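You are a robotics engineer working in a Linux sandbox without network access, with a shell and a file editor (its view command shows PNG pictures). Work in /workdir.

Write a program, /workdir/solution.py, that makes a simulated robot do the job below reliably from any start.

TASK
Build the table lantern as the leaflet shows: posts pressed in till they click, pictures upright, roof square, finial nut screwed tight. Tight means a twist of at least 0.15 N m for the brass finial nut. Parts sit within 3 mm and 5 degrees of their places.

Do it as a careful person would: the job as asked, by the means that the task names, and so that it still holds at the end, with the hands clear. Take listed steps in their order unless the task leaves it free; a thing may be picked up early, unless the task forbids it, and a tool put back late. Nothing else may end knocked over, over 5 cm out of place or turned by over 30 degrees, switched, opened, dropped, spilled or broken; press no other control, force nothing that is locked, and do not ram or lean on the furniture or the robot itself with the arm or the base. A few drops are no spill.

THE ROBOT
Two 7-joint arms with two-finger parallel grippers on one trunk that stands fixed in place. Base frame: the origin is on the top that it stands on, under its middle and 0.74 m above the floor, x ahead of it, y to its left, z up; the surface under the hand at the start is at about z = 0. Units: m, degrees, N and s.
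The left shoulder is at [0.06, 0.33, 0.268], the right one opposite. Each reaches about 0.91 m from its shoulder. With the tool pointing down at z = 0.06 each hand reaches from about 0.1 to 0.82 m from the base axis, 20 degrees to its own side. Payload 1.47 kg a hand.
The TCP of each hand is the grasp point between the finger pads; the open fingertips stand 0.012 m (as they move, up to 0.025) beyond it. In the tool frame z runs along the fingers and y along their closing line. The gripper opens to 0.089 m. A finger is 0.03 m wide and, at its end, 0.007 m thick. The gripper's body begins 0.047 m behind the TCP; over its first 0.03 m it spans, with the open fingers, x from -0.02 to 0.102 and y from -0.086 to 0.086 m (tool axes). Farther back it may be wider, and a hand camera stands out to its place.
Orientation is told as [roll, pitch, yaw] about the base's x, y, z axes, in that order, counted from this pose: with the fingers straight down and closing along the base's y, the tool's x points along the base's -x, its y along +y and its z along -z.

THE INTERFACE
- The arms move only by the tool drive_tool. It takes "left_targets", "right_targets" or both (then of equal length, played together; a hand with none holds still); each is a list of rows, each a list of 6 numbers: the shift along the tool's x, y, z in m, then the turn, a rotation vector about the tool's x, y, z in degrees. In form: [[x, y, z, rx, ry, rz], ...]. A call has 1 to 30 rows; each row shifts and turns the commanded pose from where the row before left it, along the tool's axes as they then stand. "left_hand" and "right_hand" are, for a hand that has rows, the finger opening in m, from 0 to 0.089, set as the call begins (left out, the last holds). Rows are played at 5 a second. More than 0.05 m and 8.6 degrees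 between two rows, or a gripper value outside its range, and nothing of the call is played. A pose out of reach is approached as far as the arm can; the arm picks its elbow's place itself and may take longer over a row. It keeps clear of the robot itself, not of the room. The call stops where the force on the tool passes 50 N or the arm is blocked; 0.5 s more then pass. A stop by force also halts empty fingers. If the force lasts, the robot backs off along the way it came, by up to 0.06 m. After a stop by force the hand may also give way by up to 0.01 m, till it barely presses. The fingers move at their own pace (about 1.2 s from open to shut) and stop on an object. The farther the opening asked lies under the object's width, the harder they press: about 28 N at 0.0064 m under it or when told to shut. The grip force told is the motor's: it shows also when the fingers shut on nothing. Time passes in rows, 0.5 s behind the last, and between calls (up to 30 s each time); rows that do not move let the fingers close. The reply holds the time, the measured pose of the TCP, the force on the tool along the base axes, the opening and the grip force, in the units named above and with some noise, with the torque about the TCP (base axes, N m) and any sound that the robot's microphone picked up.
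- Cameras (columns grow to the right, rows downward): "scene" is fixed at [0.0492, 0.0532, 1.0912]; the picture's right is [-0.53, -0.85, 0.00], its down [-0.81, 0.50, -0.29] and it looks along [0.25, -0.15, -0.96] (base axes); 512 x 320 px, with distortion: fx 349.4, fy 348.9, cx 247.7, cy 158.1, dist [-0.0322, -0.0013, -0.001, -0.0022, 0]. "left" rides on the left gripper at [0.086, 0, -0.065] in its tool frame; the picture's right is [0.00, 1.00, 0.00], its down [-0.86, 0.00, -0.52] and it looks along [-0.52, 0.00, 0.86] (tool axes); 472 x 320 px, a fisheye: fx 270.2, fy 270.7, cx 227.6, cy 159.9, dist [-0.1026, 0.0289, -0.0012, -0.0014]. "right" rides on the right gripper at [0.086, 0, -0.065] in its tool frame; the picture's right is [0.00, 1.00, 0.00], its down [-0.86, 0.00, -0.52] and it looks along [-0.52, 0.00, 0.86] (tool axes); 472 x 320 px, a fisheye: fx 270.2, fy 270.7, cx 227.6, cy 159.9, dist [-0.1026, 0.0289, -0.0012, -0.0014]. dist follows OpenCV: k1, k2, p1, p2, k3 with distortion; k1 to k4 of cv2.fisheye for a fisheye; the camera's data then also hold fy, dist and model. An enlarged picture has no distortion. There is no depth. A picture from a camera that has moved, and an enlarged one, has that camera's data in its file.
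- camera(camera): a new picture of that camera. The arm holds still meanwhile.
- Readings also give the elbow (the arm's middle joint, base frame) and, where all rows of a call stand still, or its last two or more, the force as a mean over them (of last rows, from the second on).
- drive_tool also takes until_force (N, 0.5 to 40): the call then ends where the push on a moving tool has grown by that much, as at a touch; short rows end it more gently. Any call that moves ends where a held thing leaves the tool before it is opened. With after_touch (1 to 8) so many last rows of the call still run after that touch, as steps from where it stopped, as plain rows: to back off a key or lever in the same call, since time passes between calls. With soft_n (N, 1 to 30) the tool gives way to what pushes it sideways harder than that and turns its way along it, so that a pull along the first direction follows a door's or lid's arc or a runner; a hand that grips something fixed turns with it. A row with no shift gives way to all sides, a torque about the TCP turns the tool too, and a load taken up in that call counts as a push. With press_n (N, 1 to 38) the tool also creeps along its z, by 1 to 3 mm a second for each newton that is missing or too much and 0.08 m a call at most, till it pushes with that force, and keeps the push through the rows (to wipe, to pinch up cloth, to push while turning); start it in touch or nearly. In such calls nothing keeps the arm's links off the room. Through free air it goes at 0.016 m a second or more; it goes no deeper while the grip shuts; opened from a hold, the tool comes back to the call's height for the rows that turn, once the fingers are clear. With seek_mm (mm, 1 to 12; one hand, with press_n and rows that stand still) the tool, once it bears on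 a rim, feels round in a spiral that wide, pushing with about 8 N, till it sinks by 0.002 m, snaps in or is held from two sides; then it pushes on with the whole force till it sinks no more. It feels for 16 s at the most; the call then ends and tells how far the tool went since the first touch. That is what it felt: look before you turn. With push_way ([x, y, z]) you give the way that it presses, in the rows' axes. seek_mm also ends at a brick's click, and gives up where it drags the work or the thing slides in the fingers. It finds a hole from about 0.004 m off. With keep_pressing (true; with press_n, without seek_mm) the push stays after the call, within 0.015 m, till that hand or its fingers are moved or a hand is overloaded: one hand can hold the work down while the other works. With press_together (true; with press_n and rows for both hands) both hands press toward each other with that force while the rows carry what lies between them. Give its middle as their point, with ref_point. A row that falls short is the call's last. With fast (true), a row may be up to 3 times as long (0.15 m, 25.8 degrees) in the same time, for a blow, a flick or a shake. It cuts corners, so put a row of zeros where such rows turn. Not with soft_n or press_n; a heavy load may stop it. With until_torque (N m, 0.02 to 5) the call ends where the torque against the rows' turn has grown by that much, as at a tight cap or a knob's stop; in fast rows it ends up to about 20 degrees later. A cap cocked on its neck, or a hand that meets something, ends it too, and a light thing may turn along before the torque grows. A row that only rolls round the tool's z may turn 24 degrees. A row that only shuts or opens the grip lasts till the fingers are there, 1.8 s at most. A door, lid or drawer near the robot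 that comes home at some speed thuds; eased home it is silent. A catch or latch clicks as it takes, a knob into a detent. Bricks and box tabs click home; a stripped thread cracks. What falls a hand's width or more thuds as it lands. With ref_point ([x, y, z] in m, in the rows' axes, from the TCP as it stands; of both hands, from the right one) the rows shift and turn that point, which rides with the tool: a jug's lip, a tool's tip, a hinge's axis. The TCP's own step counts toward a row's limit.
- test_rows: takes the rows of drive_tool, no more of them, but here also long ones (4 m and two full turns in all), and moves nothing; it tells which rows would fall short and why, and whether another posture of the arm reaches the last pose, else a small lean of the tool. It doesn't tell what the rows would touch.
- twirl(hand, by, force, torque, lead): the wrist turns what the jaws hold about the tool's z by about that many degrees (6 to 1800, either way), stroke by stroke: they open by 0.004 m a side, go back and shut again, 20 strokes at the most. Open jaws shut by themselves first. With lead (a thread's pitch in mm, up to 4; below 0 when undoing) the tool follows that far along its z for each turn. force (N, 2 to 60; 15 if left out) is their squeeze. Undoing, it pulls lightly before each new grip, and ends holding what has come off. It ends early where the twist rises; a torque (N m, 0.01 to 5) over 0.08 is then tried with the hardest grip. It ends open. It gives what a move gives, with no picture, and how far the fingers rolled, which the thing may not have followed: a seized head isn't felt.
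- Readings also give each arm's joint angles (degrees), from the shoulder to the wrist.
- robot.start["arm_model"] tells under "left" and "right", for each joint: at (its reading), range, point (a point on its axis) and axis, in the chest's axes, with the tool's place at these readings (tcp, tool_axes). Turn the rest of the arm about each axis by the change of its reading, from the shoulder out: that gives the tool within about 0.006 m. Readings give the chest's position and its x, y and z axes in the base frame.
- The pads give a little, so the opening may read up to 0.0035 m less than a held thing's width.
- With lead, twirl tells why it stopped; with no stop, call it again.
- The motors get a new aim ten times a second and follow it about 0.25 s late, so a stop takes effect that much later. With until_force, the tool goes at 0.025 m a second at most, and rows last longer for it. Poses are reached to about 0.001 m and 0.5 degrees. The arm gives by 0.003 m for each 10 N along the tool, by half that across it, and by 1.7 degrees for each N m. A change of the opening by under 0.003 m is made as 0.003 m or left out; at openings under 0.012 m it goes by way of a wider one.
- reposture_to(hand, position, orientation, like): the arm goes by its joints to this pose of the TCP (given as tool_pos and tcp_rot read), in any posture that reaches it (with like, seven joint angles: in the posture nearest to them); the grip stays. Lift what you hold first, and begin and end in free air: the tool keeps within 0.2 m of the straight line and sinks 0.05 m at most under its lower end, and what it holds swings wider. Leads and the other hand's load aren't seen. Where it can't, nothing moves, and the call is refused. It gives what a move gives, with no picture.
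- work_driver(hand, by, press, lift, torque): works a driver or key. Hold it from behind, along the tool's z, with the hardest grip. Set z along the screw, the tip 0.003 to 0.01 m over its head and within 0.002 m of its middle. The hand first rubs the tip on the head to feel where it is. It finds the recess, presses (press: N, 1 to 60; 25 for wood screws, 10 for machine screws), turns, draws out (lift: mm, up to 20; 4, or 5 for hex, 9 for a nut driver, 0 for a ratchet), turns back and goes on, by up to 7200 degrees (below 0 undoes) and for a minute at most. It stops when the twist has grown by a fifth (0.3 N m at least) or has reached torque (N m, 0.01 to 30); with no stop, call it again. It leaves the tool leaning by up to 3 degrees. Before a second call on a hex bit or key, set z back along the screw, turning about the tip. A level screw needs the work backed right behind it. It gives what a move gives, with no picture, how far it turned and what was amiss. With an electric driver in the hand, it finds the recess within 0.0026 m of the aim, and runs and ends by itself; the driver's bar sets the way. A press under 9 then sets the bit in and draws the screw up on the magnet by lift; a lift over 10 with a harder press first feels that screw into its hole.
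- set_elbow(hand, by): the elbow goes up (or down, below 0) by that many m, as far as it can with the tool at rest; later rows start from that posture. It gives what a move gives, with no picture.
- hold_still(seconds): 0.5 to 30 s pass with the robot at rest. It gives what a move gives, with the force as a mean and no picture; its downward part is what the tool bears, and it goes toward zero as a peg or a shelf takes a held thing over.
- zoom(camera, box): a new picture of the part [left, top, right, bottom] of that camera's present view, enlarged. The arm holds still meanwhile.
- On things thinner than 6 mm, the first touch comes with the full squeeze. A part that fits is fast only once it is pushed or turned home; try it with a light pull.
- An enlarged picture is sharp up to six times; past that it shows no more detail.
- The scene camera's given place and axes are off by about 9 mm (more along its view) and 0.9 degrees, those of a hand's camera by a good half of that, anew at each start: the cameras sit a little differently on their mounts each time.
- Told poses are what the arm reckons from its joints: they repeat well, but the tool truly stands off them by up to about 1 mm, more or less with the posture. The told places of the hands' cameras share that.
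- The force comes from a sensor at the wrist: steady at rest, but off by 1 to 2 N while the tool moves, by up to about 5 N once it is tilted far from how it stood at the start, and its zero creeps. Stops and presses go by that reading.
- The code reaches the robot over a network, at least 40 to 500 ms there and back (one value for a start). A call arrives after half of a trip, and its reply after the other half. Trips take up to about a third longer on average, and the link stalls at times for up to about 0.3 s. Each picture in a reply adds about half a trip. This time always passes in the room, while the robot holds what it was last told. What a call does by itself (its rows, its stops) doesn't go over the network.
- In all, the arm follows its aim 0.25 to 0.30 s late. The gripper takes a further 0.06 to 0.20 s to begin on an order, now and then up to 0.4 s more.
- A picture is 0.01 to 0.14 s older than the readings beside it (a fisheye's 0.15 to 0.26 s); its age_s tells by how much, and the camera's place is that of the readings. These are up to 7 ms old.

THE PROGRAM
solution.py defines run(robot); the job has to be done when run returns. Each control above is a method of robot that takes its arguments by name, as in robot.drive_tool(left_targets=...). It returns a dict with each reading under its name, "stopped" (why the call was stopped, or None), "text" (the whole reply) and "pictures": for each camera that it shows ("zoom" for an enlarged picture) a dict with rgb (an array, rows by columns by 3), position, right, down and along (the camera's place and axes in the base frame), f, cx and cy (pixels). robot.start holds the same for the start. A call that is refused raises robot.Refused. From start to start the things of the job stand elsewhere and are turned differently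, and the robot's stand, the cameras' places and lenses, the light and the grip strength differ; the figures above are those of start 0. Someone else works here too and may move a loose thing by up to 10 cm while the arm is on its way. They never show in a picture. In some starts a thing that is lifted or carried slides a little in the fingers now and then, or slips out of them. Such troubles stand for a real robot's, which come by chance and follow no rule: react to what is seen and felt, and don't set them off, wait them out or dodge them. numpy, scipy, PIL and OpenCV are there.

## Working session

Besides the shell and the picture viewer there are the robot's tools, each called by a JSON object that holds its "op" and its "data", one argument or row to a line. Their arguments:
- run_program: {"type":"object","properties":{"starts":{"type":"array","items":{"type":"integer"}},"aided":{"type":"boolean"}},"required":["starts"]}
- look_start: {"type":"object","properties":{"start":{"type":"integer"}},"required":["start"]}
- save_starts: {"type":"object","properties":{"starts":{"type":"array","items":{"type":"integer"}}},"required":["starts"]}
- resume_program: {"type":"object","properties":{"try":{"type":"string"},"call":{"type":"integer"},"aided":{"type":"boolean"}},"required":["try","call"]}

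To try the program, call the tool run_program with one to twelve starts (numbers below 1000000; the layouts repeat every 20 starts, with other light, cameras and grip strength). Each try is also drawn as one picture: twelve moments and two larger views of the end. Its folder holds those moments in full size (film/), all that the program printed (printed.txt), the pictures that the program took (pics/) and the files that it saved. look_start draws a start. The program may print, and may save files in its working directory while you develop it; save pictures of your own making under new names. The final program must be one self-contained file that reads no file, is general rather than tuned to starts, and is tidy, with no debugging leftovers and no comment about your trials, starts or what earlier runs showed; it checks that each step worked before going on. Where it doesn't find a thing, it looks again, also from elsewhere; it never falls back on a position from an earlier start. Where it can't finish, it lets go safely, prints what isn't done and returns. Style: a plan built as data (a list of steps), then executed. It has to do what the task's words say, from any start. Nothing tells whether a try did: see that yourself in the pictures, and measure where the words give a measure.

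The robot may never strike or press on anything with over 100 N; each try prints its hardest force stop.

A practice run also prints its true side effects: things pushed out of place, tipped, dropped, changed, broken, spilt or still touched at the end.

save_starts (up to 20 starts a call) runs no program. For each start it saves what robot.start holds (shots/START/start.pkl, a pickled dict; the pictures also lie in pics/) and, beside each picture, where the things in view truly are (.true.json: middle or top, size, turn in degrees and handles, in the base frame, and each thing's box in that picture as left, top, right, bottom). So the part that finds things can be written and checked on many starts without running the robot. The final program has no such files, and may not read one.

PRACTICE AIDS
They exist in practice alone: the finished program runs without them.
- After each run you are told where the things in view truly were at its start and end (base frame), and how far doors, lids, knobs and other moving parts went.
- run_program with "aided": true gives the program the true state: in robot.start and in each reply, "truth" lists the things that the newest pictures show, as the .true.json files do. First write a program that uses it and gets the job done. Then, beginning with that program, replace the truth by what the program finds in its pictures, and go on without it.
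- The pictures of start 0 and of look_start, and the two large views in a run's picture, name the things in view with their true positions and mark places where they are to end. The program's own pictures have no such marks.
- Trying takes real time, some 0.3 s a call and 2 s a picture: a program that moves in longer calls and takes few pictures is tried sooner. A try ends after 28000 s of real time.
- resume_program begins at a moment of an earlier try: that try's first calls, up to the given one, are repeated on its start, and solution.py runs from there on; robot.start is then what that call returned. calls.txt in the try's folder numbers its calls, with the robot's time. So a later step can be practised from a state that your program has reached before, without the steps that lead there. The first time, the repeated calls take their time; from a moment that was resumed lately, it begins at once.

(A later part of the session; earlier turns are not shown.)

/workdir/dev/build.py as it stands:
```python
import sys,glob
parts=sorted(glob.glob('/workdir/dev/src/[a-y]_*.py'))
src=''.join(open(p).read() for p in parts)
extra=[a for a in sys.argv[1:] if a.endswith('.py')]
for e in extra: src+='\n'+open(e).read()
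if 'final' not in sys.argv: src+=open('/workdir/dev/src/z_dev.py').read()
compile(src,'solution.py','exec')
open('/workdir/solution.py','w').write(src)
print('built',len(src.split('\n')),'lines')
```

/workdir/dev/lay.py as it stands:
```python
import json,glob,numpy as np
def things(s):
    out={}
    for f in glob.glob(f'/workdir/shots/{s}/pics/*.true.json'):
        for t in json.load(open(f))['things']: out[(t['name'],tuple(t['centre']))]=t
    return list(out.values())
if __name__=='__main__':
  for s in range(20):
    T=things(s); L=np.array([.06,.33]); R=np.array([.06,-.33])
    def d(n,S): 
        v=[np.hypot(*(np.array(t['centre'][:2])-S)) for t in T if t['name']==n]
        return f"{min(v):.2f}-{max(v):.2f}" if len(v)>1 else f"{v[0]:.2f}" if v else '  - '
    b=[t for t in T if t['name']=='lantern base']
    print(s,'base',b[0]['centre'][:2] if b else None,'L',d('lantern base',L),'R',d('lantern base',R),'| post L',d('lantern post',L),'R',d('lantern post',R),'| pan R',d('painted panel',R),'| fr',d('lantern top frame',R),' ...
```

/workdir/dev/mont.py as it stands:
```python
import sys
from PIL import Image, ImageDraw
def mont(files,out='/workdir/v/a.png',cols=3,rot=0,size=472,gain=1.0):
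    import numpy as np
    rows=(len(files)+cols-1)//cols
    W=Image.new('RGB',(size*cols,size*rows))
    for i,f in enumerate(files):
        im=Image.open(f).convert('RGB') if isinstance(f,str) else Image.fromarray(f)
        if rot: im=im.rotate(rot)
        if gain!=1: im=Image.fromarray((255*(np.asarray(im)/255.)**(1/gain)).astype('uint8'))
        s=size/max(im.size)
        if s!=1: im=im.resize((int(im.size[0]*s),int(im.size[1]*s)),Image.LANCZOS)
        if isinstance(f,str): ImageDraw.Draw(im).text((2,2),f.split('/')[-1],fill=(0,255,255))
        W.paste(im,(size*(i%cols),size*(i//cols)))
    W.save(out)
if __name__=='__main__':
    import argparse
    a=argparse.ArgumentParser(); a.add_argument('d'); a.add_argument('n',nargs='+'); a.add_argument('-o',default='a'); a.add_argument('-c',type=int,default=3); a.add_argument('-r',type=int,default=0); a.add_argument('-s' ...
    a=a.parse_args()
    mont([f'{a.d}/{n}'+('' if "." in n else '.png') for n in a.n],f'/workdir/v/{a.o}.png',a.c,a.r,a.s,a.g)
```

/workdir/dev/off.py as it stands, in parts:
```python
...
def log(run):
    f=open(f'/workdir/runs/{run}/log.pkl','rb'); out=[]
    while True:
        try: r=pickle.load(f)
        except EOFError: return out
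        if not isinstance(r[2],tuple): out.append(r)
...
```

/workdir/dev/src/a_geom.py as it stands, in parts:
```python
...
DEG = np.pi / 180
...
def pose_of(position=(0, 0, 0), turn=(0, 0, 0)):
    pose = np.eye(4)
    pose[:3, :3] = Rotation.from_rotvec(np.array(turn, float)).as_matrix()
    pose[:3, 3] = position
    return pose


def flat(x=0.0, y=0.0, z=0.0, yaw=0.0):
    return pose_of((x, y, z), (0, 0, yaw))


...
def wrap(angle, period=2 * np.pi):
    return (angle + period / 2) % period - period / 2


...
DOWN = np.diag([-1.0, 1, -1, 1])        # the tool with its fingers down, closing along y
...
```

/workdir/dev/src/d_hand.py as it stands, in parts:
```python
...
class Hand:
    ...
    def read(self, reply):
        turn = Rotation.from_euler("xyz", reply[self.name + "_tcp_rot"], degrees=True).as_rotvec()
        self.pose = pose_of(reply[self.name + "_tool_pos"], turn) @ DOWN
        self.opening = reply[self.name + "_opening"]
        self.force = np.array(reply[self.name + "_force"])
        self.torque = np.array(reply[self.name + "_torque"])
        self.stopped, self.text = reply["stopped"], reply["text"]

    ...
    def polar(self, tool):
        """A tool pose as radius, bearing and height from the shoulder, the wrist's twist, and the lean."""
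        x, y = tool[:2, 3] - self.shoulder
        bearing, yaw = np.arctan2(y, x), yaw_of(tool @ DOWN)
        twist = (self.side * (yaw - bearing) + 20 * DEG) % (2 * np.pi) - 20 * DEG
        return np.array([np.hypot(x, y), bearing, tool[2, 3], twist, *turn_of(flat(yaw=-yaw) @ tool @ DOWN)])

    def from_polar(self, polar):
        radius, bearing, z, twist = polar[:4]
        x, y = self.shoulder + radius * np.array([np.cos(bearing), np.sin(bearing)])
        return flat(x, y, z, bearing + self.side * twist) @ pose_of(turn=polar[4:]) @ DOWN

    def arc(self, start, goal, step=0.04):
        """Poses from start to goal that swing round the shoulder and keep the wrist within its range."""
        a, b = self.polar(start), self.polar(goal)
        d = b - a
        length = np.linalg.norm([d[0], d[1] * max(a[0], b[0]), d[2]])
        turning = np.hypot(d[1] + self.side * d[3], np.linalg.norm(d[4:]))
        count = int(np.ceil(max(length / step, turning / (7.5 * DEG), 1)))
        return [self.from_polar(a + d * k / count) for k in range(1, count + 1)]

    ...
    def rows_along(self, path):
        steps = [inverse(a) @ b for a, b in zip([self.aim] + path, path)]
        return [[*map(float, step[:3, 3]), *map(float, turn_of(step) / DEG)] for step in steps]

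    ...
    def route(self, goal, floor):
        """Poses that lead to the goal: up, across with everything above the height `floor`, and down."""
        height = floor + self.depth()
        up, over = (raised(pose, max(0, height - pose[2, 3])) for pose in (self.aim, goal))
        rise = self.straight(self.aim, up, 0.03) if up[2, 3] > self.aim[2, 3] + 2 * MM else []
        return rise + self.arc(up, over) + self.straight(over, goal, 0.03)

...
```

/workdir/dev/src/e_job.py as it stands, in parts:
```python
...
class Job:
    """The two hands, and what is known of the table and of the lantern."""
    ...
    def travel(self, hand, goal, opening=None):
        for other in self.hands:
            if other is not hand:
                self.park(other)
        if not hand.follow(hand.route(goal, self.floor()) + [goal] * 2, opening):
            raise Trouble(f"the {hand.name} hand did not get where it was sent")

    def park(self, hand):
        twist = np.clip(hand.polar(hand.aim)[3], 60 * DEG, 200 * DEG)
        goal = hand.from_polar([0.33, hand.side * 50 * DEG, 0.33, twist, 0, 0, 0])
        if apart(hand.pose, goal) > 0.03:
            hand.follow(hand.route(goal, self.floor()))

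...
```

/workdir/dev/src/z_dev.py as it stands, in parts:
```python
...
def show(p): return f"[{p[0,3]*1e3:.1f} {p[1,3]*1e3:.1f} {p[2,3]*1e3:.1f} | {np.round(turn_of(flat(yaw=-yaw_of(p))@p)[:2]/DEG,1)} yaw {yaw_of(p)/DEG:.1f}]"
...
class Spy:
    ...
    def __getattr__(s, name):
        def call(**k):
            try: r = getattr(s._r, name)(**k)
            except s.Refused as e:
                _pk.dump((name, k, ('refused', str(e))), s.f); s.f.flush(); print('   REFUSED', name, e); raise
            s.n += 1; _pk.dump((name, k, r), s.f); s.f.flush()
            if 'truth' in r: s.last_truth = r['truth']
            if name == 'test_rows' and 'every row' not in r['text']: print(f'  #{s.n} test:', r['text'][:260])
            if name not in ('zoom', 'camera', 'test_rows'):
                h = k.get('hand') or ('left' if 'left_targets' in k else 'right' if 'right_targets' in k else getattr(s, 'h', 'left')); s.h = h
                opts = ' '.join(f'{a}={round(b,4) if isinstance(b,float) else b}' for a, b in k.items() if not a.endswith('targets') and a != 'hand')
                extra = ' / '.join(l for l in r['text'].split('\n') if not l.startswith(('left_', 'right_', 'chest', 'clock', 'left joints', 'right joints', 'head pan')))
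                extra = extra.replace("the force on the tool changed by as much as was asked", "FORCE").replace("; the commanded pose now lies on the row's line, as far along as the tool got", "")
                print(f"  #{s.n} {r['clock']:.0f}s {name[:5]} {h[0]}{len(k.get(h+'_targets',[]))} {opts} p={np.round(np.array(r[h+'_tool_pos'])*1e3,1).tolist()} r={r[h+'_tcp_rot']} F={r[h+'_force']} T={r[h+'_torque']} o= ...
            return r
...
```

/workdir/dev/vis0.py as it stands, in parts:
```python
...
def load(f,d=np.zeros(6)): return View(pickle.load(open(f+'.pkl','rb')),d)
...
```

View /workdir/runs/015_start8/film.png

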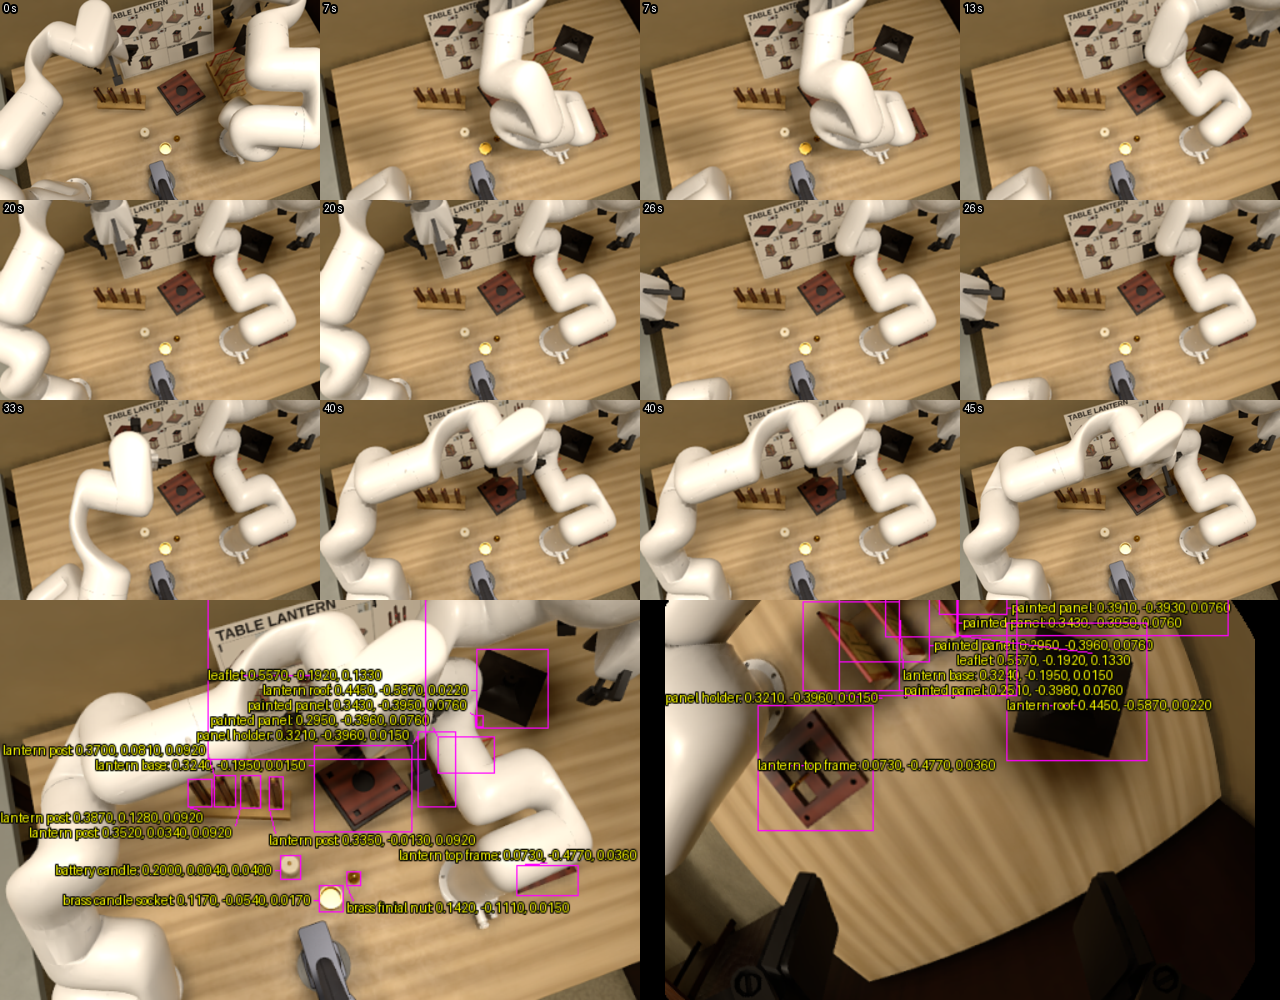

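```bash
cd /workdir && python3 - <<'E'
exec(open('dev/off.py').read())
import glob
for s in range(20):
    st=pickle.load(open(f'shots/{s}/start.pkl','rb'))
    print(s,st['left_joint angles'],st['right_joint angles'],st['right_elbow'])
print(json.dumps(st['arm_model']['right'])); print(json.dumps(st['arm_model']['left']))
for run in ['015_start8','015_start9','015_start13']:
    L=log(run); print(run)
    for n,(c,k,r) in enumerate(L):
        if c=='drive_tool':
            h='left' if 'left_targets' in k else 'right'
            if h=='right' and n<12 or run!='015_start8': print(n,h[0],r[h+'_tool_pos'],r[h+'_tcp_rot'][1:],r[h+'_joint angles'],r[h+'_elbow'])
E
```

```text
0 [61.0, -25.2, -22.6, 117.9, -9.3, 85.5, -138.7] [76.0, -39.3, -46.4, 130.7, -27.7, 80.0, -138.0] [0.059, -0.4921, 0.5183]
1 [60.2, -20.5, -21.7, 122.8, -7.6, 76.4, -138.4] [77.8, -36.1, -49.1, 132.2, -27.5, 75.2, -137.9] [0.0681, -0.4798, 0.5251]
2 [61.2, -23.9, -23.0, 122.0, -9.1, 80.4, -138.5] [80.1, -31.2, -50.4, 129.3, -24.6, 73.4, -138.3] [0.079, -0.4579, 0.5362]
3 [80.8, -48.8, -45.2, 126.9, -32.4, 91.6, -133.7] [-1.9, 15.3, 33.6, 92.7, -8.7, 74.7, -147.0] [0.1801, -0.305, 0.5391]
4 [60.7, -21.1, -21.4, 115.2, -7.5, 84.4, -138.6] [77.7, -36.3, -47.7, 129.2, -26.4, 78.4, -138.2] [0.0672, -0.48, 0.525]
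5 [78.5, -20.6, -53.8, 122.0, -17.4, 71.4, -147.8] [79.3, -33.2, -48.4, 127.2, -24.8, 77.4, -138.3] [0.0742, -0.4659, 0.5319]
6 [61.2, -24.5, -22.8, 120.3, -9.4, 82.6, -138.5] [61.5, -22.0, -22.5, 118.9, -8.4, 81.7, -138.3] [0.0469, -0.3969, 0.5581]
7 [36.5, -25.8, -16.8, 128.5, -7.4, 76.5, -157.0] [82.6, -23.6, -49.7, 119.9, -18.3, 76.6, -140.2] [0.0891, -0.4211, 0.5499]
8 [32.5, -7.1, 8.8, 111.8, 1.1, 75.2, -139.0] [-60.5, -27.4, 37.5, 124.7, 16.6, 78.3, 150.3] [0.0399, -0.229, 0.547]
9 [26.3, 1.4, 8.1, 109.1, -0.2, 69.5, -145.5] [71.3, -50.2, -38.6, 126.3, -28.9, 96.0, -139.1] [0.027, -0.5292, 0.4871]
10 [5.4, 4.3, 23.8, 105.3, -1.9, 70.8, -150.2] [71.0, -47.6, -40.1, 128.3, -28.5, 91.4, -139.4] [0.0299, -0.52, 0.4951]
11 [61.8, -33.0, -24.7, 125.8, -13.2, 84.9, -138.1] [58.8, -25.5, -21.1, 119.3, -8.9, 84.7, -139.7] [0.034, -0.41, 0.5542]
12 [46.3, -11.8, -6.7, 115.0, -1.4, 76.7, -139.8] [74.0, -44.1, -39.7, 121.0, -26.6, 95.0, -139.3] [0.044, -0.5068, 0.5071]
13 [48.3, -15.7, -10.0, 113.2, -2.7, 82.2, -140.9] [60.0, -35.4, -23.1, 123.9, -13.1, 89.2, -139.2] [0.0131, -0.453, 0.5351]
14 [52.5, -33.0, -18.6, 127.2, -10.1, 84.6, -142.2] [53.2, -9.0, -24.2, 120.4, -4.1, 68.0, -149.4] [0.078, -0.342, 0.5651]
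15 [44.8, -17.1, -8.1, 123.9, -2.6, 73.2, -142.1] [61.9, -38.8, -25.1, 127.9, -15.4, 88.2, -137.7] [0.011, -0.47, 0.5261]
16 [40.3, -11.2, -12.9, 117.6, -2.6, 73.3, -151.7] [80.2, -32.6, -47.0, 121.7, -23.4, 82.4, -138.6] [0.0758, -0.4619, 0.5342]
17 [36.0, 14.7, 7.7, 98.4, -2.1, 67.1, -135.8] [-73.1, -18.9, 50.8, 124.1, 15.6, 68.9, 150.4] [0.081, -0.258, 0.5559]
18 [47.9, -15.1, -9.6, 117.4, -2.6, 77.6, -140.7] [63.9, -29.6, -25.3, 121.0, -12.2, 86.2, -137.6] [0.0349, -0.433, 0.5461]
19 [39.6, -14.2, -14.0, 121.0, -3.6, 72.8, -153.0] [62.7, -31.8, -24.8, 123.2, -12.8, 86.3, -137.9] [0.0272, -0.4411, 0.542]
{"at": [62.67, -31.8, -24.77, 123.19, -12.79, 86.28, -137.92], "range": [[-175.0, 175.0], [-116.0, 118.0], [-175.0, 175.0], [-3.0, 181.0], [-175.0, 175.0], [-95.0, 178.0], [-175.0, 175.0]], "point": [[0.06, -0.33, 0.0], [0.06, -0.33, 0.0], [-0.0109, -0.4672, 0.249], [0.0273, -0.4413, 0.2742], [0.296, -0.2216, 0.3274], [0.296, -0.2216, 0.3274], [0.3524, -0.1707, 0.2304]], "axis": [[0.0, 0.0, 1.0], [-0.8884, 0.4591, 0.0], [-0.2419, -0.4682, 0.8499], [-0.6432, 0.7332, 0.2208], [0.7404, 0.669, -0.0647], [-0.6704, 0.742, -0.0001], [0.0001, 0.0, -1.0]], "slides": [false, false, false, false, false, false, false], "tcp": [0.3524, -0.1707, 0.0806], "tool_axes": [[-1.0, -0.0003, -0.0001], [-0.0003, 1.0, 0.0], [0.0001, 0.0, -1.0]]}
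{"at": [39.57, -14.21, -14.02, 120.97, -3.58, 72.83, -152.96], "range": [[-175.0, 175.0], [-116.0, 118.0], [-175.0, 175.0], [-3.0, 181.0], [-175.0, 175.0], [-95.0, 178.0], [-175.0, 175.0]], "point": [[0.06, 0.33, 0.0], [0.06, 0.33, 0.0], [0.0045, 0.3758, 0.2841], [0.0507, 0.3542, 0.2966], [0.3648, 0.1995, 0.2696], [0.3648, 0.1995, 0.2696], [0.4326, 0.165, 0.1726]], "axis": [[0.0, 0.0, -1.0], [0.637, 0.7709, 0.0], [0.1893, -0.1564, -0.9694], [0.4369, 0.8975, -0.0595], [-0.8514, 0.434, 0.2946], [0.4542, 0.8909, 0.0002], [-0.0007, 0.0002, 1.0]], "slides": [false, false, false, false, false, false, false], "tcp": [0.4327, 0.1649, 0.0229], "tool_axes": [[-1.0, -0.0004, -0.0007], [-0.0004, 1.0, -0.0002], [0.0007, -0.0002, -1.0]]}
015_start8
2 r [0.3857, -0.1979, 0.4098] [20.0, -21.7] [-93.2, -50.9, 57.1, 90.1, 44.3, 134.7, 175.3] [0.1159, -0.1231, 0.475]
4 r [0.2896, -0.4555, 0.4102] [20.0, -110.5] [-158.9, -74.5, 32.1, 107.1, 43.5, 154.5, 175.1] [0.322, -0.259, 0.3889]
6 r [0.2897, -0.4556, 0.4104] [19.9, -110.5] [-158.9, -74.4, 32.1, 107.0, 43.6, 154.5, 175.1] [0.3219, -0.259, 0.3899]
8 r [0.2897, -0.4556, 0.4104] [19.9, -110.5] [-158.9, -74.4, 32.1, 107.0, 43.6, 154.5, 175.1] [0.3219, -0.259, 0.3899]
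10 r [0.2867, -0.5247, 0.3646] [8.9, -122.6] [-175.5, -90.2, 27.8, 111.9, 53.6, 154.1, 175.3] [0.3541, -0.3311, 0.313]
015_start9
1 l [0.273, 0.5833, 0.3302] [0.2, 109.9] [-17.7, -32.2, -24.1, 126.7, -12.5, 83.4, -107.1] [-0.057, 0.3148, 0.5411]
2 r [0.3848, -0.1981, 0.4099] [19.9, -21.9] [81.9, -19.6, -54.6, 96.6, -0.2, 107.4, -127.6] [0.0929, -0.4051, 0.5538]
4 r [0.2789, -0.4637, 0.4092] [20.0, -115.7] [23.2, -56.1, -36.2, 120.3, -11.3, 100.8, -68.6] [-0.13, -0.4451, 0.4671]
6 r [0.4318, -0.5065, 0.4095] [20.1, -172.0] [12.9, -31.1, -32.4, 116.8, -7.6, 71.9, -25.1] [-0.044, -0.3831, 0.5421]
8 r [0.3319, -0.2447, 0.4098] [19.9, 174.1] [12.0, -50.9, 7.1, 132.5, -2.2, 79.7, 23.3] [-0.1311, -0.364, 0.4929]
10 r [0.2715, -0.5837, 0.3305] [0.1, 109.9] [-18.1, -32.4, -23.8, 126.9, -12.6, 83.4, 33.0] [-0.057, -0.3141, 0.5411]
11 l [0.3783, -0.0003, 0.4077] [19.9, -0.6] [30.6, 13.1, 10.2, 70.3, 11.1, 111.8, -137.0] [0.156, 0.262, 0.5419]
13 l [0.2847, 0.2673, 0.4089] [20.0, 72.1] [6.3, -41.5, -6.6, 123.2, 15.3, 103.4, -103.4] [-0.093, 0.353, 0.5219]
15 l [0.3564, 0.2027, 0.4088] [20.0, 150.8] [-18.9, -50.4, 21.7, 129.1, 26.8, 81.6, -31.1] [-0.1179, 0.249, 0.4919]
17 l [0.3124, -0.0371, 0.4086] [19.8, 163.2] [-26.1, -48.6, 54.3, 108.4, 35.6, 82.4, 9.0] [-0.1011, 0.2039, 0.485]
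19 l [0.2015, -0.1119, 0.3378] [-0.1, -16.8] [6.3, -6.4, 62.6, 101.9, 5.4, 81.2, -129.0] [0.047, 0.2852, 0.5622]
21 l [0.2399, -0.144, 0.2448] [0.0, 42.8] [11.8, 13.2, 62.5, 105.9, -12.5, 68.5, -58.8] [0.1388, 0.266, 0.548]
23 l [0.2428, -0.0779, 0.2288] [20.2, 103.1] [7.7, -28.0, 52.8, 138.6, 40.1, 45.4, -41.6] [-0.054, 0.3032, 0.542]
25 l [0.2724, -0.136, 0.2352] [0.0, 162.9] [-46.3, -31.0, 97.7, 104.5, 32.0, 73.7, 25.6] [-0.011, 0.1809, 0.5161]
27 l [0.2717, 0.5831, 0.3302] [-0.1, -110.0] [-83.4, -32.6, 24.8, 126.7, 13.0, 83.8, 6.4] [0.0681, 0.2111, 0.541]
28 r [0.2351, -0.146, 0.3357] [-0.4, -26.7] [59.8, -44.9, -8.2, 135.7, -6.2, 88.9, -99.2] [-0.0189, -0.4809, 0.512]
29 r [0.1986, -0.1252, 0.337] [-0.1, -4.6] [67.9, -46.3, -7.4, 136.4, -5.3, 89.4, -112.6] [0.0001, -0.4962, 0.5079]
31 r [0.2463, -0.1099, 0.244] [-0.2, -64.4] [51.1, -37.1, -1.1, 146.8, -0.8, 70.7, -65.1] [-0.0237, -0.436, 0.5332]
33 r [0.2262, -0.1731, 0.2289] [20.1, -124.4] [33.1, -76.5, 3.5, 171.1, 11.7, 66.9, -24.0] [-0.17, -0.476, 0.3879]
35 r [0.2752, -0.1313, 0.235] [0.1, 175.5] [10.2, -41.0, 27.0, 147.0, 18.3, 71.5, 29.8] [-0.098, -0.334, 0.5199]
015_start13
1 l [0.2725, 0.5826, 0.3302] [0.1, 110.1] [-1.0, -37.7, -34.9, 126.2, -20.4, 86.5, -98.4] [-0.086, 0.3579, 0.5261]
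2 r [0.3857, -0.1985, 0.4101] [19.6, -21.8] [57.5, -12.5, -37.6, 96.4, 6.1, 107.8, -135.5] [0.0751, -0.3661, 0.5629]
4 r [0.279, -0.464, 0.4103] [20.0, -115.5] [12.1, -49.8, -33.0, 120.4, -5.3, 99.5, -77.4] [-0.1251, -0.3991, 0.4912]
6 r [0.4313, -0.5069, 0.4094] [20.1, -172.2] [0.8, -27.9, -24.4, 116.9, -1.0, 71.4, -30.5] [-0.0349, -0.3529, 0.5489]
8 r [0.3319, -0.2451, 0.41] [19.9, 174.0] [1.4, -52.1, 12.5, 132.3, 4.0, 80.0, 16.8] [-0.14, -0.323, 0.488]
10 r [0.2718, -0.5828, 0.3298] [0.0, 110.1] [-29.5, -30.3, -15.4, 127.2, -7.9, 82.4, 28.1] [-0.038, -0.2909, 0.5462]
11 l [0.3783, 0.0012, 0.4086] [20.0, -0.8] [45.5, 13.0, -8.7, 70.1, 14.8, 112.7, -140.2] [0.1469, 0.2519, 0.542]
13 l [0.2832, 0.2672, 0.4085] [20.1, 72.0] [27.0, -44.9, -17.5, 123.9, 7.9, 100.7, -92.1] [-0.0857, 0.4221, 0.511]
15 l [0.3558, 0.2021, 0.4089] [19.8, 151.3] [1.2, -46.0, 11.7, 130.0, 14.8, 76.6, -19.0] [-0.115, 0.3231, 0.5079]
17 l [0.3122, -0.0376, 0.409] [20.3, 163.2] [-6.2, -32.6, 49.8, 110.0, 16.0, 73.7, 24.0] [-0.064, 0.2761, 0.533]
19 l [0.1712, -0.0392, 0.3377] [0.3, -16.9] [36.9, -21.2, 29.6, 116.8, 10.6, 82.1, -133.5] [-0.0062, 0.347, 0.5579]
21 l [0.2089, -0.0696, 0.2439] [-0.2, 43.4] [26.7, -11.5, 40.2, 123.5, 7.9, 65.6, -73.6] [0.0278, 0.3082, 0.563]
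23 l [0.2121, -0.005, 0.2286] [19.8, 103.2] [25.8, -41.0, 34.6, 151.8, 38.4, 50.1, -41.6] [-0.0971, 0.3731, 0.517]
25 l [0.2426, -0.0637, 0.235] [0.0, 163.2] [-13.8, -24.7, 70.3, 122.2, 24.9, 68.6, 28.2] [-0.0311, 0.2569, 0.5421]
27 l [0.2719, 0.5827, 0.3311] [-0.1, -110.0] [-60.4, -29.4, 7.8, 127.2, 4.1, 82.0, 15.8] [0.0181, 0.2409, 0.5491]
28 r [0.2445, -0.1036, 0.3388] [0.1, -28.0] [45.6, -36.3, 3.6, 130.6, 2.2, 85.8, -103.7] [-0.0341, -0.4212, 0.535]
29 r [0.1685, -0.0667, 0.3405] [0.3, 8.7] [58.7, -37.8, 5.9, 131.2, 3.8, 86.7, -125.5] [-0.0169, -0.4456, 0.5312]
31 r [0.2127, -0.0404, 0.2472] [0.2, -51.6] [43.3, -30.1, 16.0, 140.7, 8.7, 68.7, -74.4] [-0.0251, -0.3898, 0.547]
33 r [0.2074, -0.107, 0.2311] [19.9, -111.4] [34.0, -64.9, 15.8, 166.2, 26.1, 61.4, -34.9] [-0.1497, -0.4541, 0.4379]
35 r [0.2446, -0.0546, 0.2367] [-0.1, -171.4] [5.6, -38.4, 42.0, 140.1, 26.0, 72.4, 23.8] [-0.0941, -0.31, 0.522]
```

```bash
cd /workdir && python3 - <<'E'
p='dev/src/d_hand.py'; s=open(p).read()
s=s.replace("""        self.opening = reply[self.name + "_opening"]
""","""        self.opening = reply[self.name + "_opening"]
        self.joints = np.array(reply[self.name + "_joint angles"]) * DEG
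""")
s=s.replace("""        twist = (self.side * (yaw - bearing) + 20 * DEG) % (2 * np.pi) - 20 * DEG
""","""        twist = self.side * (yaw - bearing) % (2 * np.pi)
""")
s=s.replace("""        a, b = self.polar(start), self.polar(goal)
        d = b - a
""","""        a, b = self.polar(start), self.polar(goal)
        if abs(wrap(a[3])) < 45 * DEG and np.allclose(start[:3, :3], self.aim[:3, :3]):
            a[3] = wrap(a[3]) + 2 * np.pi * (self.joints[6] > 0)
        d = b - a
""")
open(p,'w').write(s)
p='dev/src/z_dev.py'; s=open(p).read()
s=s.replace("g={r[h+'_gripper_force']} {extra}","g={r[h+'_gripper_force']} J={[round(j) for j in r[h+'_joint angles']]} {extra}")
open(p,'w').write(s)
E
cat > dev/m7.py <<'E'
def run(robot):
    job=Job(robot); h=job.hands[1]
    job.park(job.hands[0]); job.park(h)
    h.read(robot.set_elbow(hand='right',by=0.2))
    job.travel(h,h.from_polar([.33,0,.33,180*DEG,0,0,0]))
    h.read(robot.set_elbow(hand='right',by=0.2))
    import re
    for r,b,z in [(.148,-85,.047),(.166,-68,.047),(.16,-20,.047),(.18,-50,.047),(.14,0,.127),(.15,31,.127),(.18,0,.127),(.119,-50,.04),(.164,66,.04)]:
        out=[]
        for tw in range(30,331,30):
            goal=h.from_polar([r,b*DEG,z,tw*DEG,0,0,0])
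            path=h.route(goal,.213); path=path[::-1][::max(1,len(path)//14)][::-1]
            t=robot._r.test_rows(right_targets=h.rows_along(path))['text']
            print('   ',r,b,z,tw,len(path),t.replace('\n',' / ')[:400])
            out.append('ok' if 'fall short' not in t else '--')
        print(r,b,z,' '.join(out))
E
python3 dev/build.py dev/m7.py
```

```text
built 927 lines
```

{"op": "run_program", "data": {
  "starts": [8]
}}

```text
start 8: the program ran to its end; ended at 30 s after 104 calls; force stops 0; side effects: none; picture: runs/017_start8/film.png
truly, at the start (base frame, m): lantern base middle [0.324, -0.195, 0.015], turned -75.0 degrees; painted panel middle [0.251, -0.398, 0.076], turned -88.0 degrees; painted panel middle [0.295, -0.396, 0.076], turned -88.0 degrees; painted panel middle [0.343, -0.395, 0.076], turned -88.0 degrees; painted panel middle [0.391, -0.393, 0.076], turned -88.0 degrees; brass candle socket middle [0.117, -0.054, 0.017], turned -178.0 degrees; battery candle middle [0.2, 0.004, 0.04], turned -14.0 degrees; lantern top frame middle [0.073, -0.477, 0.036], turned -179.0 degrees; lantern roof middle [0.445, -0.587, 0.022], turned -135.0 degrees; lantern post middle [0.387, 0.128, 0.092], turned -110.0 degrees; lantern post middle [0.37, 0.081, 0.092], turned -110.0 degrees; lantern post middle [0.352, 0.034, 0.092], turned -110.0 degrees; lantern post middle [0.335, -0.013, 0.092], turned -110.0 degrees; brass finial nut middle [0.142, -0.111, 0.015], turned 130.0 degrees; post holder middle [0.361, 0.057, 0.011], turned -110.0 degrees; panel holder middle [0.321, -0.396, 0.015], turned -88.0 degrees
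truly, at the end (base frame, m): lantern base middle [0.324, -0.195, 0.015], turned -75.0 degrees; painted panel middle [0.251, -0.398, 0.076], turned -88.0 degrees; painted panel middle [0.295, -0.396, 0.076], turned -88.0 degrees; painted panel middle [0.343, -0.395, 0.076], turned -88.0 degrees; painted panel middle [0.391, -0.393, 0.076], turned -88.0 degrees; brass candle socket middle [0.117, -0.054, 0.017], turned -178.0 degrees; battery candle middle [0.2, 0.004, 0.04], turned -14.0 degrees; lantern top frame middle [0.073, -0.477, 0.036], turned -179.0 degrees; lantern roof middle [0.445, -0.587, 0.022], turned -135.0 degrees; lantern post middle [0.387, 0.128, 0.092], turned -110.0 degrees; lantern post middle [0.37, 0.081, 0.092], turned -110.0 degrees; lantern post middle [0.352, 0.034, 0.092], turned -110.0 degrees; lantern post middle [0.335, -0.013, 0.092], turned -110.0 degrees; brass finial nut middle [0.142, -0.111, 0.015], turned 130.0 degrees; leaflet middle [0.557, -0.192, 0.133], turned -90.0 degrees; panel holder middle [0.321, -0.396, 0.015], turned -88.0 degrees
0.148 -85 0.047 -- -- -- -- -- -- -- -- -- -- --
0.166 -68 0.047 -- -- -- -- -- -- -- -- -- ok --
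0.16 -20 0.047 -- -- -- -- -- -- -- -- -- -- --
0.18 -50 0.047 ok ok ok ok ok ok ok ok ok ok --
0.14 0 0.127 -- ok -- ok ok ok ok ok -- ok --
0.15 31 0.127 ok ok -- ok ok ok ok ok -- ok --
0.18 0 0.127 ok ok ok ok ok ok ok ok ok ok ok
0.119 -50 0.04 -- -- -- -- -- -- -- -- -- -- --
0.164 66 0.04 -- -- -- -- -- -- -- -- -- -- --
cpu 1
```

```bash
cd /workdir && cut -c1-330 runs/017_start8/dev.txt | head -34
```

```text
  #1 5s drive l20  p=[271.5,583.0,330.1] r=[0.0,-0.1,110.2] F=[0.0,-0.4,0.0] T=[0.06,0.0,0.0] o=88.8 g=0.0 J=[-14,-34,-26,127,-14,84,-105] 
  #2 9s drive r16  p=[272.2,-582.3,329.5] r=[-0.2,-0.1,109.8] F=[0.2,0.3,-0.2] T=[-0.03,0.04,0.0] o=88.8 g=0.1 J=[-48,-29,-2,127,-1,82,21] 
  #3 10s set_e r0 by=0.2 p=[272.4,-582.3,329.5] r=[-0.1,-0.1,109.7] F=[0.3,0.0,0.0] T=[0.01,0.06,0.0] o=88.8 g=0.0 J=[-48,-29,-2,127,-1,82,21] right hand out of reach,approached as far as the arm can: row 1
  #4 13s drive r13  p=[389.6,-329.7,329.7] r=[0.0,-0.1,-179.8] F=[-0.1,0.1,0.0] T=[-0.01,0.0,-0.02] o=88.8 g=0.0 J=[-19,-30,14,127,7,82,-8] 
  #5 14s set_e r0 by=0.2 p=[389.6,-329.8,329.6] r=[0.0,-0.1,-180.0] F=[0.0,0.3,-0.1] T=[-0.03,0.01,0.0] o=88.8 g=0.0 J=[-19,-30,14,127,7,82,-7] right hand out of reach,approached as far as the arm can: row 1
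    0.148 -85 0.047 30 21 right hand would fall short: row 18, 19, 20, 21 (row 18: the arm would meet the robot's body; short by 0.005 m and 0.0 degrees; no clear posture reaches the last pose from here; it does with the tool turned by [6.0, 14.0, 0.0] degrees about the base axes)
    0.148 -85 0.047 60 21 right hand would fall short: row 20, 21 (row 20: joint 2, 4 at its end (1 is at the shoulder); short by 0.011 m and 0.0 degrees; another posture of the arm reaches the last pose)
    0.148 -85 0.047 90 21 right hand would fall short: row 15, 16, 17, 18, 19, 20, 21 (row 15: the arm would meet the robot's body; short by 0.008 m and 0.0 degrees; no clear posture reaches the last pose from here; it does with the tool turned by [15.0, 1.0, 0.0] degrees about the base axes)
    0.148 -85 0.047 120 21 right hand would fall short: row 20, 21 (row 20: joint 2, 4 at its end (1 is at the shoulder); short by 0.011 m and 0.0 degrees; another posture of the arm reaches the last pose)
    0.148 -85 0.047 150 21 right hand would fall short: row 20, 21 (row 20: joint 2, 4 at its end (1 is at the shoulder); short by 0.011 m and 0.0 degrees; another posture of the arm reaches the last pose)
    0.148 -85 0.047 180 21 right hand would fall short: row 20, 21 (row 20: joint 2, 4 at its end (1 is at the shoulder); short by 0.011 m and 0.0 degrees; another posture of the arm reaches the last pose)
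    0.148 -85 0.047 210 23 right hand would fall short: row 22, 23 (row 22: joint 2, 4 at its end (1 is at the shoulder); short by 0.011 m and 0.0 degrees; another posture of the arm reaches the last pose)
    0.148 -85 0.047 240 27 right hand would fall short: row 26, 27 (row 26: joint 2, 4 at its end (1 is at the shoulder); short by 0.013 m and 0.0 degrees; another posture of the arm reaches the last pose)
    0.148 -85 0.047 270 16 right hand would fall short: row 13, 14, 15, 16 (row 13: the arm would meet the robot's body; short by 0.014 m and 3.0 degrees; no clear posture reaches the last pose from here; it does with the tool turned by [10.0, 11.0, 0.0] degrees about the base axes)
    0.148 -85 0.047 300 18 right hand would fall short: row 18 (row 18: joint 2, 4 at its end (1 is at the shoulder); short by 0.038 m and 0.0 degrees; another posture of the arm reaches the last pose)
    0.148 -85 0.047 330 20 right hand would fall short: row 17, 18, 19, 20 (row 17: the arm would meet the robot's body; short by 0.007 m and 2.0 degrees; another posture of the arm reaches the last pose)
0.148 -85 0.047 -- -- -- -- -- -- -- -- -- -- --
    0.166 -68 0.047 30 18 right hand would fall short: row 18 (row 18: joint 2, 4 at its end (1 is at the shoulder); short by 0.01 m and 0.0 degrees; another posture of the arm reaches the last pose)
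    0.166 -68 0.047 60 18 right hand would fall short: row 18 (row 18: joint 2, 4 at its end (1 is at the shoulder); short by 0.009 m and 0.0 degrees; another posture of the arm reaches the last pose)
    0.166 -68 0.047 90 18 right hand would fall short: row 18 (row 18: joint 2, 4 at its end (1 is at the shoulder); short by 0.009 m and 0.0 degrees; another posture of the arm reaches the last pose)
    0.166 -68 0.047 120 18 right hand would fall short: row 18 (row 18: joint 2, 4 at its end (1 is at the shoulder); short by 0.009 m and 0.0 degrees; another posture of the arm reaches the last pose)
    0.166 -68 0.047 150 18 right hand would fall short: row 18 (row 18: joint 2, 4 at its end (1 is at the shoulder); short by 0.009 m and 0.0 degrees; another posture of the arm reaches the last pose)
    0.166 -68 0.047 180 18 right hand would fall short: row 18 (row 18: joint 2, 4 at its end (1 is at the shoulder); short by 0.009 m and 0.0 degrees; another posture of the arm reaches the last pose)
    0.166 -68 0.047 210 21 right hand would fall short: row 21 (row 21: joint 2, 4 at its end (1 is at the shoulder); short by 0.009 m and 0.0 degrees; another posture of the arm reaches the last pose)
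    0.166 -68 0.047 240 25 right hand would fall short: row 25 (row 25: joint 2, 4 at its end (1 is at the shoulder); short by 0.009 m and 0.0 degrees; another posture of the arm reaches the last pose)
    0.166 -68 0.047 270 15 right hand would fall short: row 15 (row 15: joint 2, 4 at its end (1 is at the shoulder); short by 0.009 m and 0.0 degrees; another posture of the arm reaches the last pose)
    0.166 -68 0.047 300 17 every row is in reach
    0.166 -68 0.047 330 19 right hand would fall short: row 19 (row 19: joint 4, 7 at its end (1 is at the shoulder); short by 0.055 m and 0.0 degrees; another posture of the arm reaches the last pose)
0.166 -68 0.047 -- -- -- -- -- -- -- -- -- ok --
    0.16 -20 0.047 30 25 right hand would fall short: row 25 (row 25: joint 2, 4 at its end (1 is at the shoulder); short by 0.019 m and 0.0 degrees; another posture of the arm reaches the last pose)
    0.16 -20 0.047 60 21 right hand would fall short: row 21 (row 21: joint 2, 4 at its end (1 is at the shoulder); short by 0.019 m and 0.0 degrees; another posture of the arm reaches the last pose)
    0.16 -20 0.047 90 17 right hand would fall short: row 16, 17 (row 16: the arm would meet the robot's body; short by 0.023 m and 0.0 degrees; no clear posture reaches the last pose from here; it does with the tool turned by [5.0, 14.0, 0.0] degrees about the base axes)
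    0.16 -20 0.047 120 13 right hand would fall short: row 13 (row 13: joint 2, 4 at its end (1 is at the shoulder); short by 0.019 m and 0.0 degrees; another posture of the arm reaches the last pose)
    0.16 -20 0.047 150 13 right hand would fall short: row 13 (row 13: joint 2, 4 at its end (1 is at the shoulder); short by 0.019 m and 0.0 degrees; another posture of the arm reaches the last pose)
```

```bash
cd /workdir && grep -E "^    0.1(4|5|8) (0|31) 0.127 (60|90|120|240|270|300) " runs/017_start8/dev.txt | cut -c1-330; python3 - <<'E'
exec(open('dev/off.py').read())
from lay import things
for s in range(20):
    P=[t for t in things(s) if t['name']=='painted panel']; P.sort(key=lambda t:t['centre'][0]); t=P[0]
    x,y=t['centre'][0]-.06,t['centre'][1]+.33; b=np.degrees(np.arctan2(y,x))
    f=[t for t in things(s) if t['name']=='lantern top frame']; 
    print(s,'panel r %.3f b %.0f twist %.0f  left r %.3f'%(np.hypot(x,y),b,(-(t['yaw']-b))%180,np.hypot(x,y-.66)), 'frame r %.3f'%np.hypot(f[0]['centre'][0]-.06,f[0]['centre'][1]+.33) if f else '')
L=log('011_start0')
for n,(c,k,r) in enumerate(L):
    if c=='drive_tool' and 'right_targets' in k and np.hypot(r['right_tool_pos'][0]-.06,r['right_tool_pos'][1]+.33)<.22: print(n,r['right_tool_pos'],r['right_tcp_rot'][2],r['right_joint angles'],r['right_elbow'])
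E
```

```text
    0.14 0 0.127 60 20 every row is in reach
    0.14 0 0.127 90 16 right hand would fall short: row 12, 13, 14, 15, 16 (row 12: the arm would meet the robot's body; short by 0.007 m and 3.0 degrees; no clear posture reaches the last pose from here; it does with the tool turned by [0.0, 15.0, 0.0] degrees about the base axes)
    0.14 0 0.127 120 12 every row is in reach
    0.14 0 0.127 240 13 every row is in reach
    0.14 0 0.127 270 17 right hand would fall short: row 14, 15, 16, 17 (row 14: the arm would meet the robot's body; short by 0.026 m and 0.0 degrees; no clear posture reaches the last pose from here; it does with the tool turned by [-11.0, 11.0, 0.0] degrees about the base axes)
    0.14 0 0.127 300 21 every row is in reach
    0.15 31 0.127 60 25 every row is in reach
    0.15 31 0.127 90 21 right hand would fall short: row 18, 19, 20, 21 (row 18: the arm would meet the robot's body; short by 0.014 m and 0.0 degrees; no clear posture reaches the last pose from here; it does with the tool turned by [-8.0, 13.0, 0.0] degrees about the base axes)
    0.15 31 0.127 120 17 every row is in reach
    0.15 31 0.127 240 11 every row is in reach
    0.15 31 0.127 270 12 right hand would fall short: row 9, 10, 11, 12 (row 9: the arm would meet the robot's body; short by 0.009 m and 0.0 degrees; no clear posture reaches the last pose from here; it does with the tool turned by [-15.0, 4.0, 0.0] degrees about the base axes)
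    0.15 31 0.127 300 16 every row is in reach
    0.18 0 0.127 60 20 every row is in reach
    0.18 0 0.127 90 16 every row is in reach
    0.18 0 0.127 120 12 every row is in reach
    0.18 0 0.127 240 13 every row is in reach
    0.18 0 0.127 270 17 every row is in reach
    0.18 0 0.127 300 21 every row is in reach
0 panel r 0.199 b 8 twist 100  left r 0.663 frame r 0.208
1 panel r 0.178 b 0 twist 90  left r 0.683 frame r 0.359
2 panel r 0.185 b 25 twist 121  left r 0.605 frame r 0.222
3 panel r 0.208 b 35 twist 125  left r 0.567 frame r 0.262
4 panel r 0.221 b 8 twist 97  left r 0.665 frame r 0.296
5 panel r 0.302 b 8 twist 91  left r 0.687 frame r 0.180
6 panel r 0.149 b 31 twist 113  left r 0.597 frame r 0.294
7 panel r 0.145 b 7 twist 98  left r 0.658 frame r 0.235
8 panel r 0.203 b -20 twist 68  left r 0.753 frame r 0.148
9 panel r 0.229 b 5 twist 97  left r 0.679 frame r 0.233
10 panel r 0.159 b 21 twist 112  left r 0.620 frame r 0.215
11 panel r 0.257 b 22 twist 140  left r 0.611 frame r 0.171
12 panel r 0.208 b -23 twist 52  left r 0.765 frame r 0.239
13 panel r 0.167 b 20 twist 101  left r 0.623 frame r 0.231
14 panel r 0.281 b 37 twist 146  left r 0.539 frame r 0.160
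15 panel r 0.162 b 16 twist 90  left r 0.634 frame r 0.219
16 panel r 0.278 b 8 twist 99  left r 0.679 frame r 0.276
17 panel r 0.228 b -15 twist 75  left r 0.753 frame r 0.166
18 panel r 0.224 b 10 twist 100  left r 0.658 frame r 0.235
19 panel r 0.140 b 2 twist 91  left r 0.671 frame r 0.254
20 [0.2584, -0.3022, 0.2221] -92.2 [30.1, -62.2, -16.7, 160.6, -14.7, 81.1, -63.3] [-0.136, -0.461, 0.4489]
22 [0.2591, -0.3022, 0.1813] -90.6 [29.6, -59.5, -19.9, 165.6, -16.8, 74.9, -65.1] [-0.129, -0.4579, 0.4591]
23 [0.2576, -0.302, 0.1338] -90.6 [27.9, -56.5, -22.7, 172.3, -19.9, 65.4, -65.3] [-0.1229, -0.4499, 0.4701]
24 [0.2578, -0.3024, 0.1334] -90.8 [27.8, -56.5, -22.8, 172.4, -20.0, 65.3, -65.2] [-0.1231, -0.449, 0.4699]
25 [0.2583, -0.3022, 0.1636] -90.6 [28.8, -58.9, -20.7, 168.3, -17.7, 71.6, -65.3] [-0.1289, -0.4551, 0.4611]
85 [0.1927, -0.4895, 0.1471] -171.1 [-24.9, -59.3, -26.4, 170.6, -24.5, 67.9, -38.3] [-0.157, -0.255, 0.458]
87 [0.1923, -0.4888, 0.1069] -171.1 [-26.6, -54.0, -30.0, 175.3, -28.6, 58.3, -38.2] [-0.14, -0.2589, 0.477]
88 [0.1921, -0.4889, 0.047] -171.0 [-27.9, -37.0, -35.8, 179.5, -35.6, 37.5, -37.2] [-0.0802, -0.291, 0.5279]
89 [0.1921, -0.4891, 0.0471] -171.1 [-27.9, -37.0, -35.8, 179.5, -35.6, 37.5, -37.2] [-0.08, -0.29, 0.5279]
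90 [0.1921, -0.4886, 0.0772] -171.0 [-27.7, -47.3, -32.7, 178.0, -31.9, 49.1, -38.0] [-0.1168, -0.2691, 0.499]
```

```bash
cd /workdir && cat > dev/m7.py <<'E'
def run(robot):
    job=Job(robot); h=job.hands[1]
    job.park(job.hands[0]); job.park(h)
    job.travel(h,h.from_polar([.33,0,.33,180*DEG,0,0,0]),0.024)
    def test(goal,h=h):
        path=h.route(goal,.213); path=path[::-1][::max(1,len(path)//14)][::-1]
        t=robot._r.test_rows(**{h.name+'_targets':h.rows_along(path)})['text']
        print('   ',show(goal@DOWN),len(path),t.replace('\n',' / ')[:400])
        return 'ok' if 'fall short' not in t else '--'
    for r,b,tw0 in [(.14,2,91),(.145,7,98),(.149,31,113),(.162,16,90)]:
        for tw in (tw0,tw0+180):
            print(r,b,tw,[(l,test(h.from_polar([r,b*DEG,.127,tw*DEG,0,l*DEG,0]))) for l in (-30,-15,0,15,30)])
    for r,b in [(.148,-85),(.166,-68),(.16,-20),(.171,-54)]:
        for tw in (135,180,225):
            print(r,b,tw,[(l,test(h.from_polar([r,b*DEG,.05,tw*DEG,0,l*DEG,0]))) for l in (-10,-15,-20,-25)])
    job.park(h); h=job.hands[0]
    job.travel(h,h.from_polar([.4,-50*DEG,.33,180*DEG,0,0,0]),0.024)
    for x,y in [(.2,-.326),(.188,-.253)]:
        for yaw in (-90,90):
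            print('left',x,y,yaw,[(l,test(flat(x,y,.127,yaw*DEG)@pose_of(turn=(0,l*DEG,0))@DOWN,h)) for l in (-30,-15,0,15,30)])
E
python3 dev/build.py dev/m7.py
```

```text
built 931 lines
```

{"op": "run_program", "data": {
  "starts": [19],
  "aided": true
}}

```text
start 19: the program ran to its end; ended at 35 s after 113 calls; force stops 0; side effects: none; picture: runs/018_start19/film.png
truly, at the start (base frame, m): lantern base middle [0.361, -0.116, 0.015], turned -21.0 degrees; painted panel middle [0.2, -0.326, 0.076], turned -89.0 degrees; painted panel middle [0.244, -0.325, 0.076], turned -89.0 degrees; painted panel middle [0.292, -0.325, 0.076], turned -89.0 degrees; painted panel middle [0.34, -0.324, 0.076], turned -89.0 degrees; brass candle socket middle [0.152, -0.045, 0.017], turned 165.0 degrees; battery candle middle [0.298, 0.156, 0.04], turned -105.0 degrees; lantern top frame middle [0.214, -0.532, 0.036], turned 96.0 degrees; lantern roof middle [0.519, -0.391, 0.022], turned 95.0 degrees; lantern post middle [0.425, 0.226, 0.092], turned -92.0 degrees; lantern post middle [0.423, 0.176, 0.092], turned -92.0 degrees; lantern post middle [0.421, 0.126, 0.092], turned -92.0 degrees; lantern post middle [0.419, 0.076, 0.092], turned -92.0 degrees; brass finial nut middle [0.328, 0.09, 0.015], turned 175.0 degrees; post holder middle [0.422, 0.151, 0.011], turned -92.0 degrees; leaflet middle [0.614, -0.04, 0.133], turned -85.0 degrees
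truly, at the end (base frame, m): lantern base middle [0.361, -0.116, 0.015], turned -21.0 degrees; painted panel middle [0.2, -0.326, 0.076], turned -89.0 degrees; painted panel middle [0.244, -0.325, 0.076], turned -89.0 degrees; painted panel middle [0.292, -0.325, 0.076], turned -89.0 degrees; painted panel middle [0.34, -0.324, 0.076], turned -89.0 degrees; brass candle socket middle [0.152, -0.045, 0.017], turned 165.0 degrees; battery candle middle [0.298, 0.156, 0.04], turned -105.0 degrees; lantern top frame middle [0.214, -0.532, 0.036], turned 96.0 degrees; lantern roof middle [0.519, -0.391, 0.022], turned 95.0 degrees; lantern post middle [0.425, 0.226, 0.092], turned -92.0 degrees; lantern post middle [0.423, 0.176, 0.092], turned -92.0 degrees; lantern post middle [0.421, 0.126, 0.092], turned -92.0 degrees; lantern post middle [0.419, 0.076, 0.092], turned -92.0 degrees; brass finial nut middle [0.328, 0.09, 0.015], turned 175.0 degrees; post holder middle [0.422, 0.151, 0.011], turned -92.0 degrees; leaflet middle [0.614, -0.04, 0.133], turned -85.0 degrees
0.14 2 91 [(-30, 'ok'), (-15, 'ok'), (0, 'ok'), (15, 'ok'), (30, 'ok')]
0.14 2 271 [(-30, 'ok'), (-15, 'ok'), (0, 'ok'), (15, 'ok'), (30, 'ok')]
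0.145 7 98 [(-30, 'ok'), (-15, 'ok'), (0, 'ok'), (15, 'ok'), (30, 'ok')]
0.145 7 278 [(-30, 'ok'), (-15, 'ok'), (0, 'ok'), (15, 'ok'), (30, 'ok')]
0.149 31 113 [(-30, 'ok'), (-15, 'ok'), (0, 'ok'), (15, 'ok'), (30, 'ok')]
0.149 31 293 [(-30, 'ok'), (-15, 'ok'), (0, 'ok'), (15, 'ok'), (30, 'ok')]
0.162 16 90 [(-30, 'ok'), (-15, 'ok'), (0, 'ok'), (15, 'ok'), (30, 'ok')]
0.162 16 270 [(-30, 'ok'), (-15, 'ok'), (0, 'ok'), (15, 'ok'), (30, 'ok')]
0.148 -85 135 [(-10, 'ok'), (-15, 'ok'), (-20, 'ok'), (-25, 'ok')]
0.148 -85 180 [(-10, 'ok'), (-15, 'ok'), (-20, 'ok'), (-25, 'ok')]
0.148 -85 225 [(-10, 'ok'), (-15, 'ok'), (-20, 'ok'), (-25, 'ok')]
0.166 -68 135 [(-10, 'ok'), (-15, 'ok'), (-20, 'ok'), (-25, 'ok')]
0.166 -68 180 [(-10, 'ok'), (-15, 'ok'), (-20, 'ok'), (-25, 'ok')]
0.166 -68 225 [(-10, 'ok'), (-15, 'ok'), (-20, 'ok'), (-25, 'ok')]
0.16 -20 135 [(-10, 'ok'), (-15, 'ok'), (-20, 'ok'), (-25, 'ok')]
0.16 -20 180 [(-10, 'ok'), (-15, 'ok'), (-20, 'ok'), (-25, 'ok')]
0.16 -20 225 [(-10, 'ok'), (-15, 'ok'), (-20, 'ok'), (-25, 'ok')]
0.171 -54 135 [(-10, 'ok'), (-15, 'ok'), (-20, 'ok'), (-25, 'ok')]
0.171 -54 180 [(-10, 'ok'), (-15, 'ok'), (-20, 'ok'), (-25, 'ok')]
0.171 -54 225 [(-10, 'ok'), (-15, 'ok'), (-20, 'ok'), (-25, 'ok')]
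left 0.2 -0.326 -90 [(-30, 'ok'), (-15, 'ok'), (0, 'ok'), (15, '--'), (30, '--')]
left 0.2 -0.326 90 [(-30, '--'), (-15, '--'), (0, 'ok'), (15, 'ok'), (30, 'ok')]
left 0.188 -0.253 -90 [(-30, '--'), (-15, '--'), (0, '--'), (15, '--'), (30, '--')]
left 0.188 -0.253 90 [(-30, '--'), (-15, '--'), (0, '--'), (15, '--'), (30, '--')]
cpu 1
```

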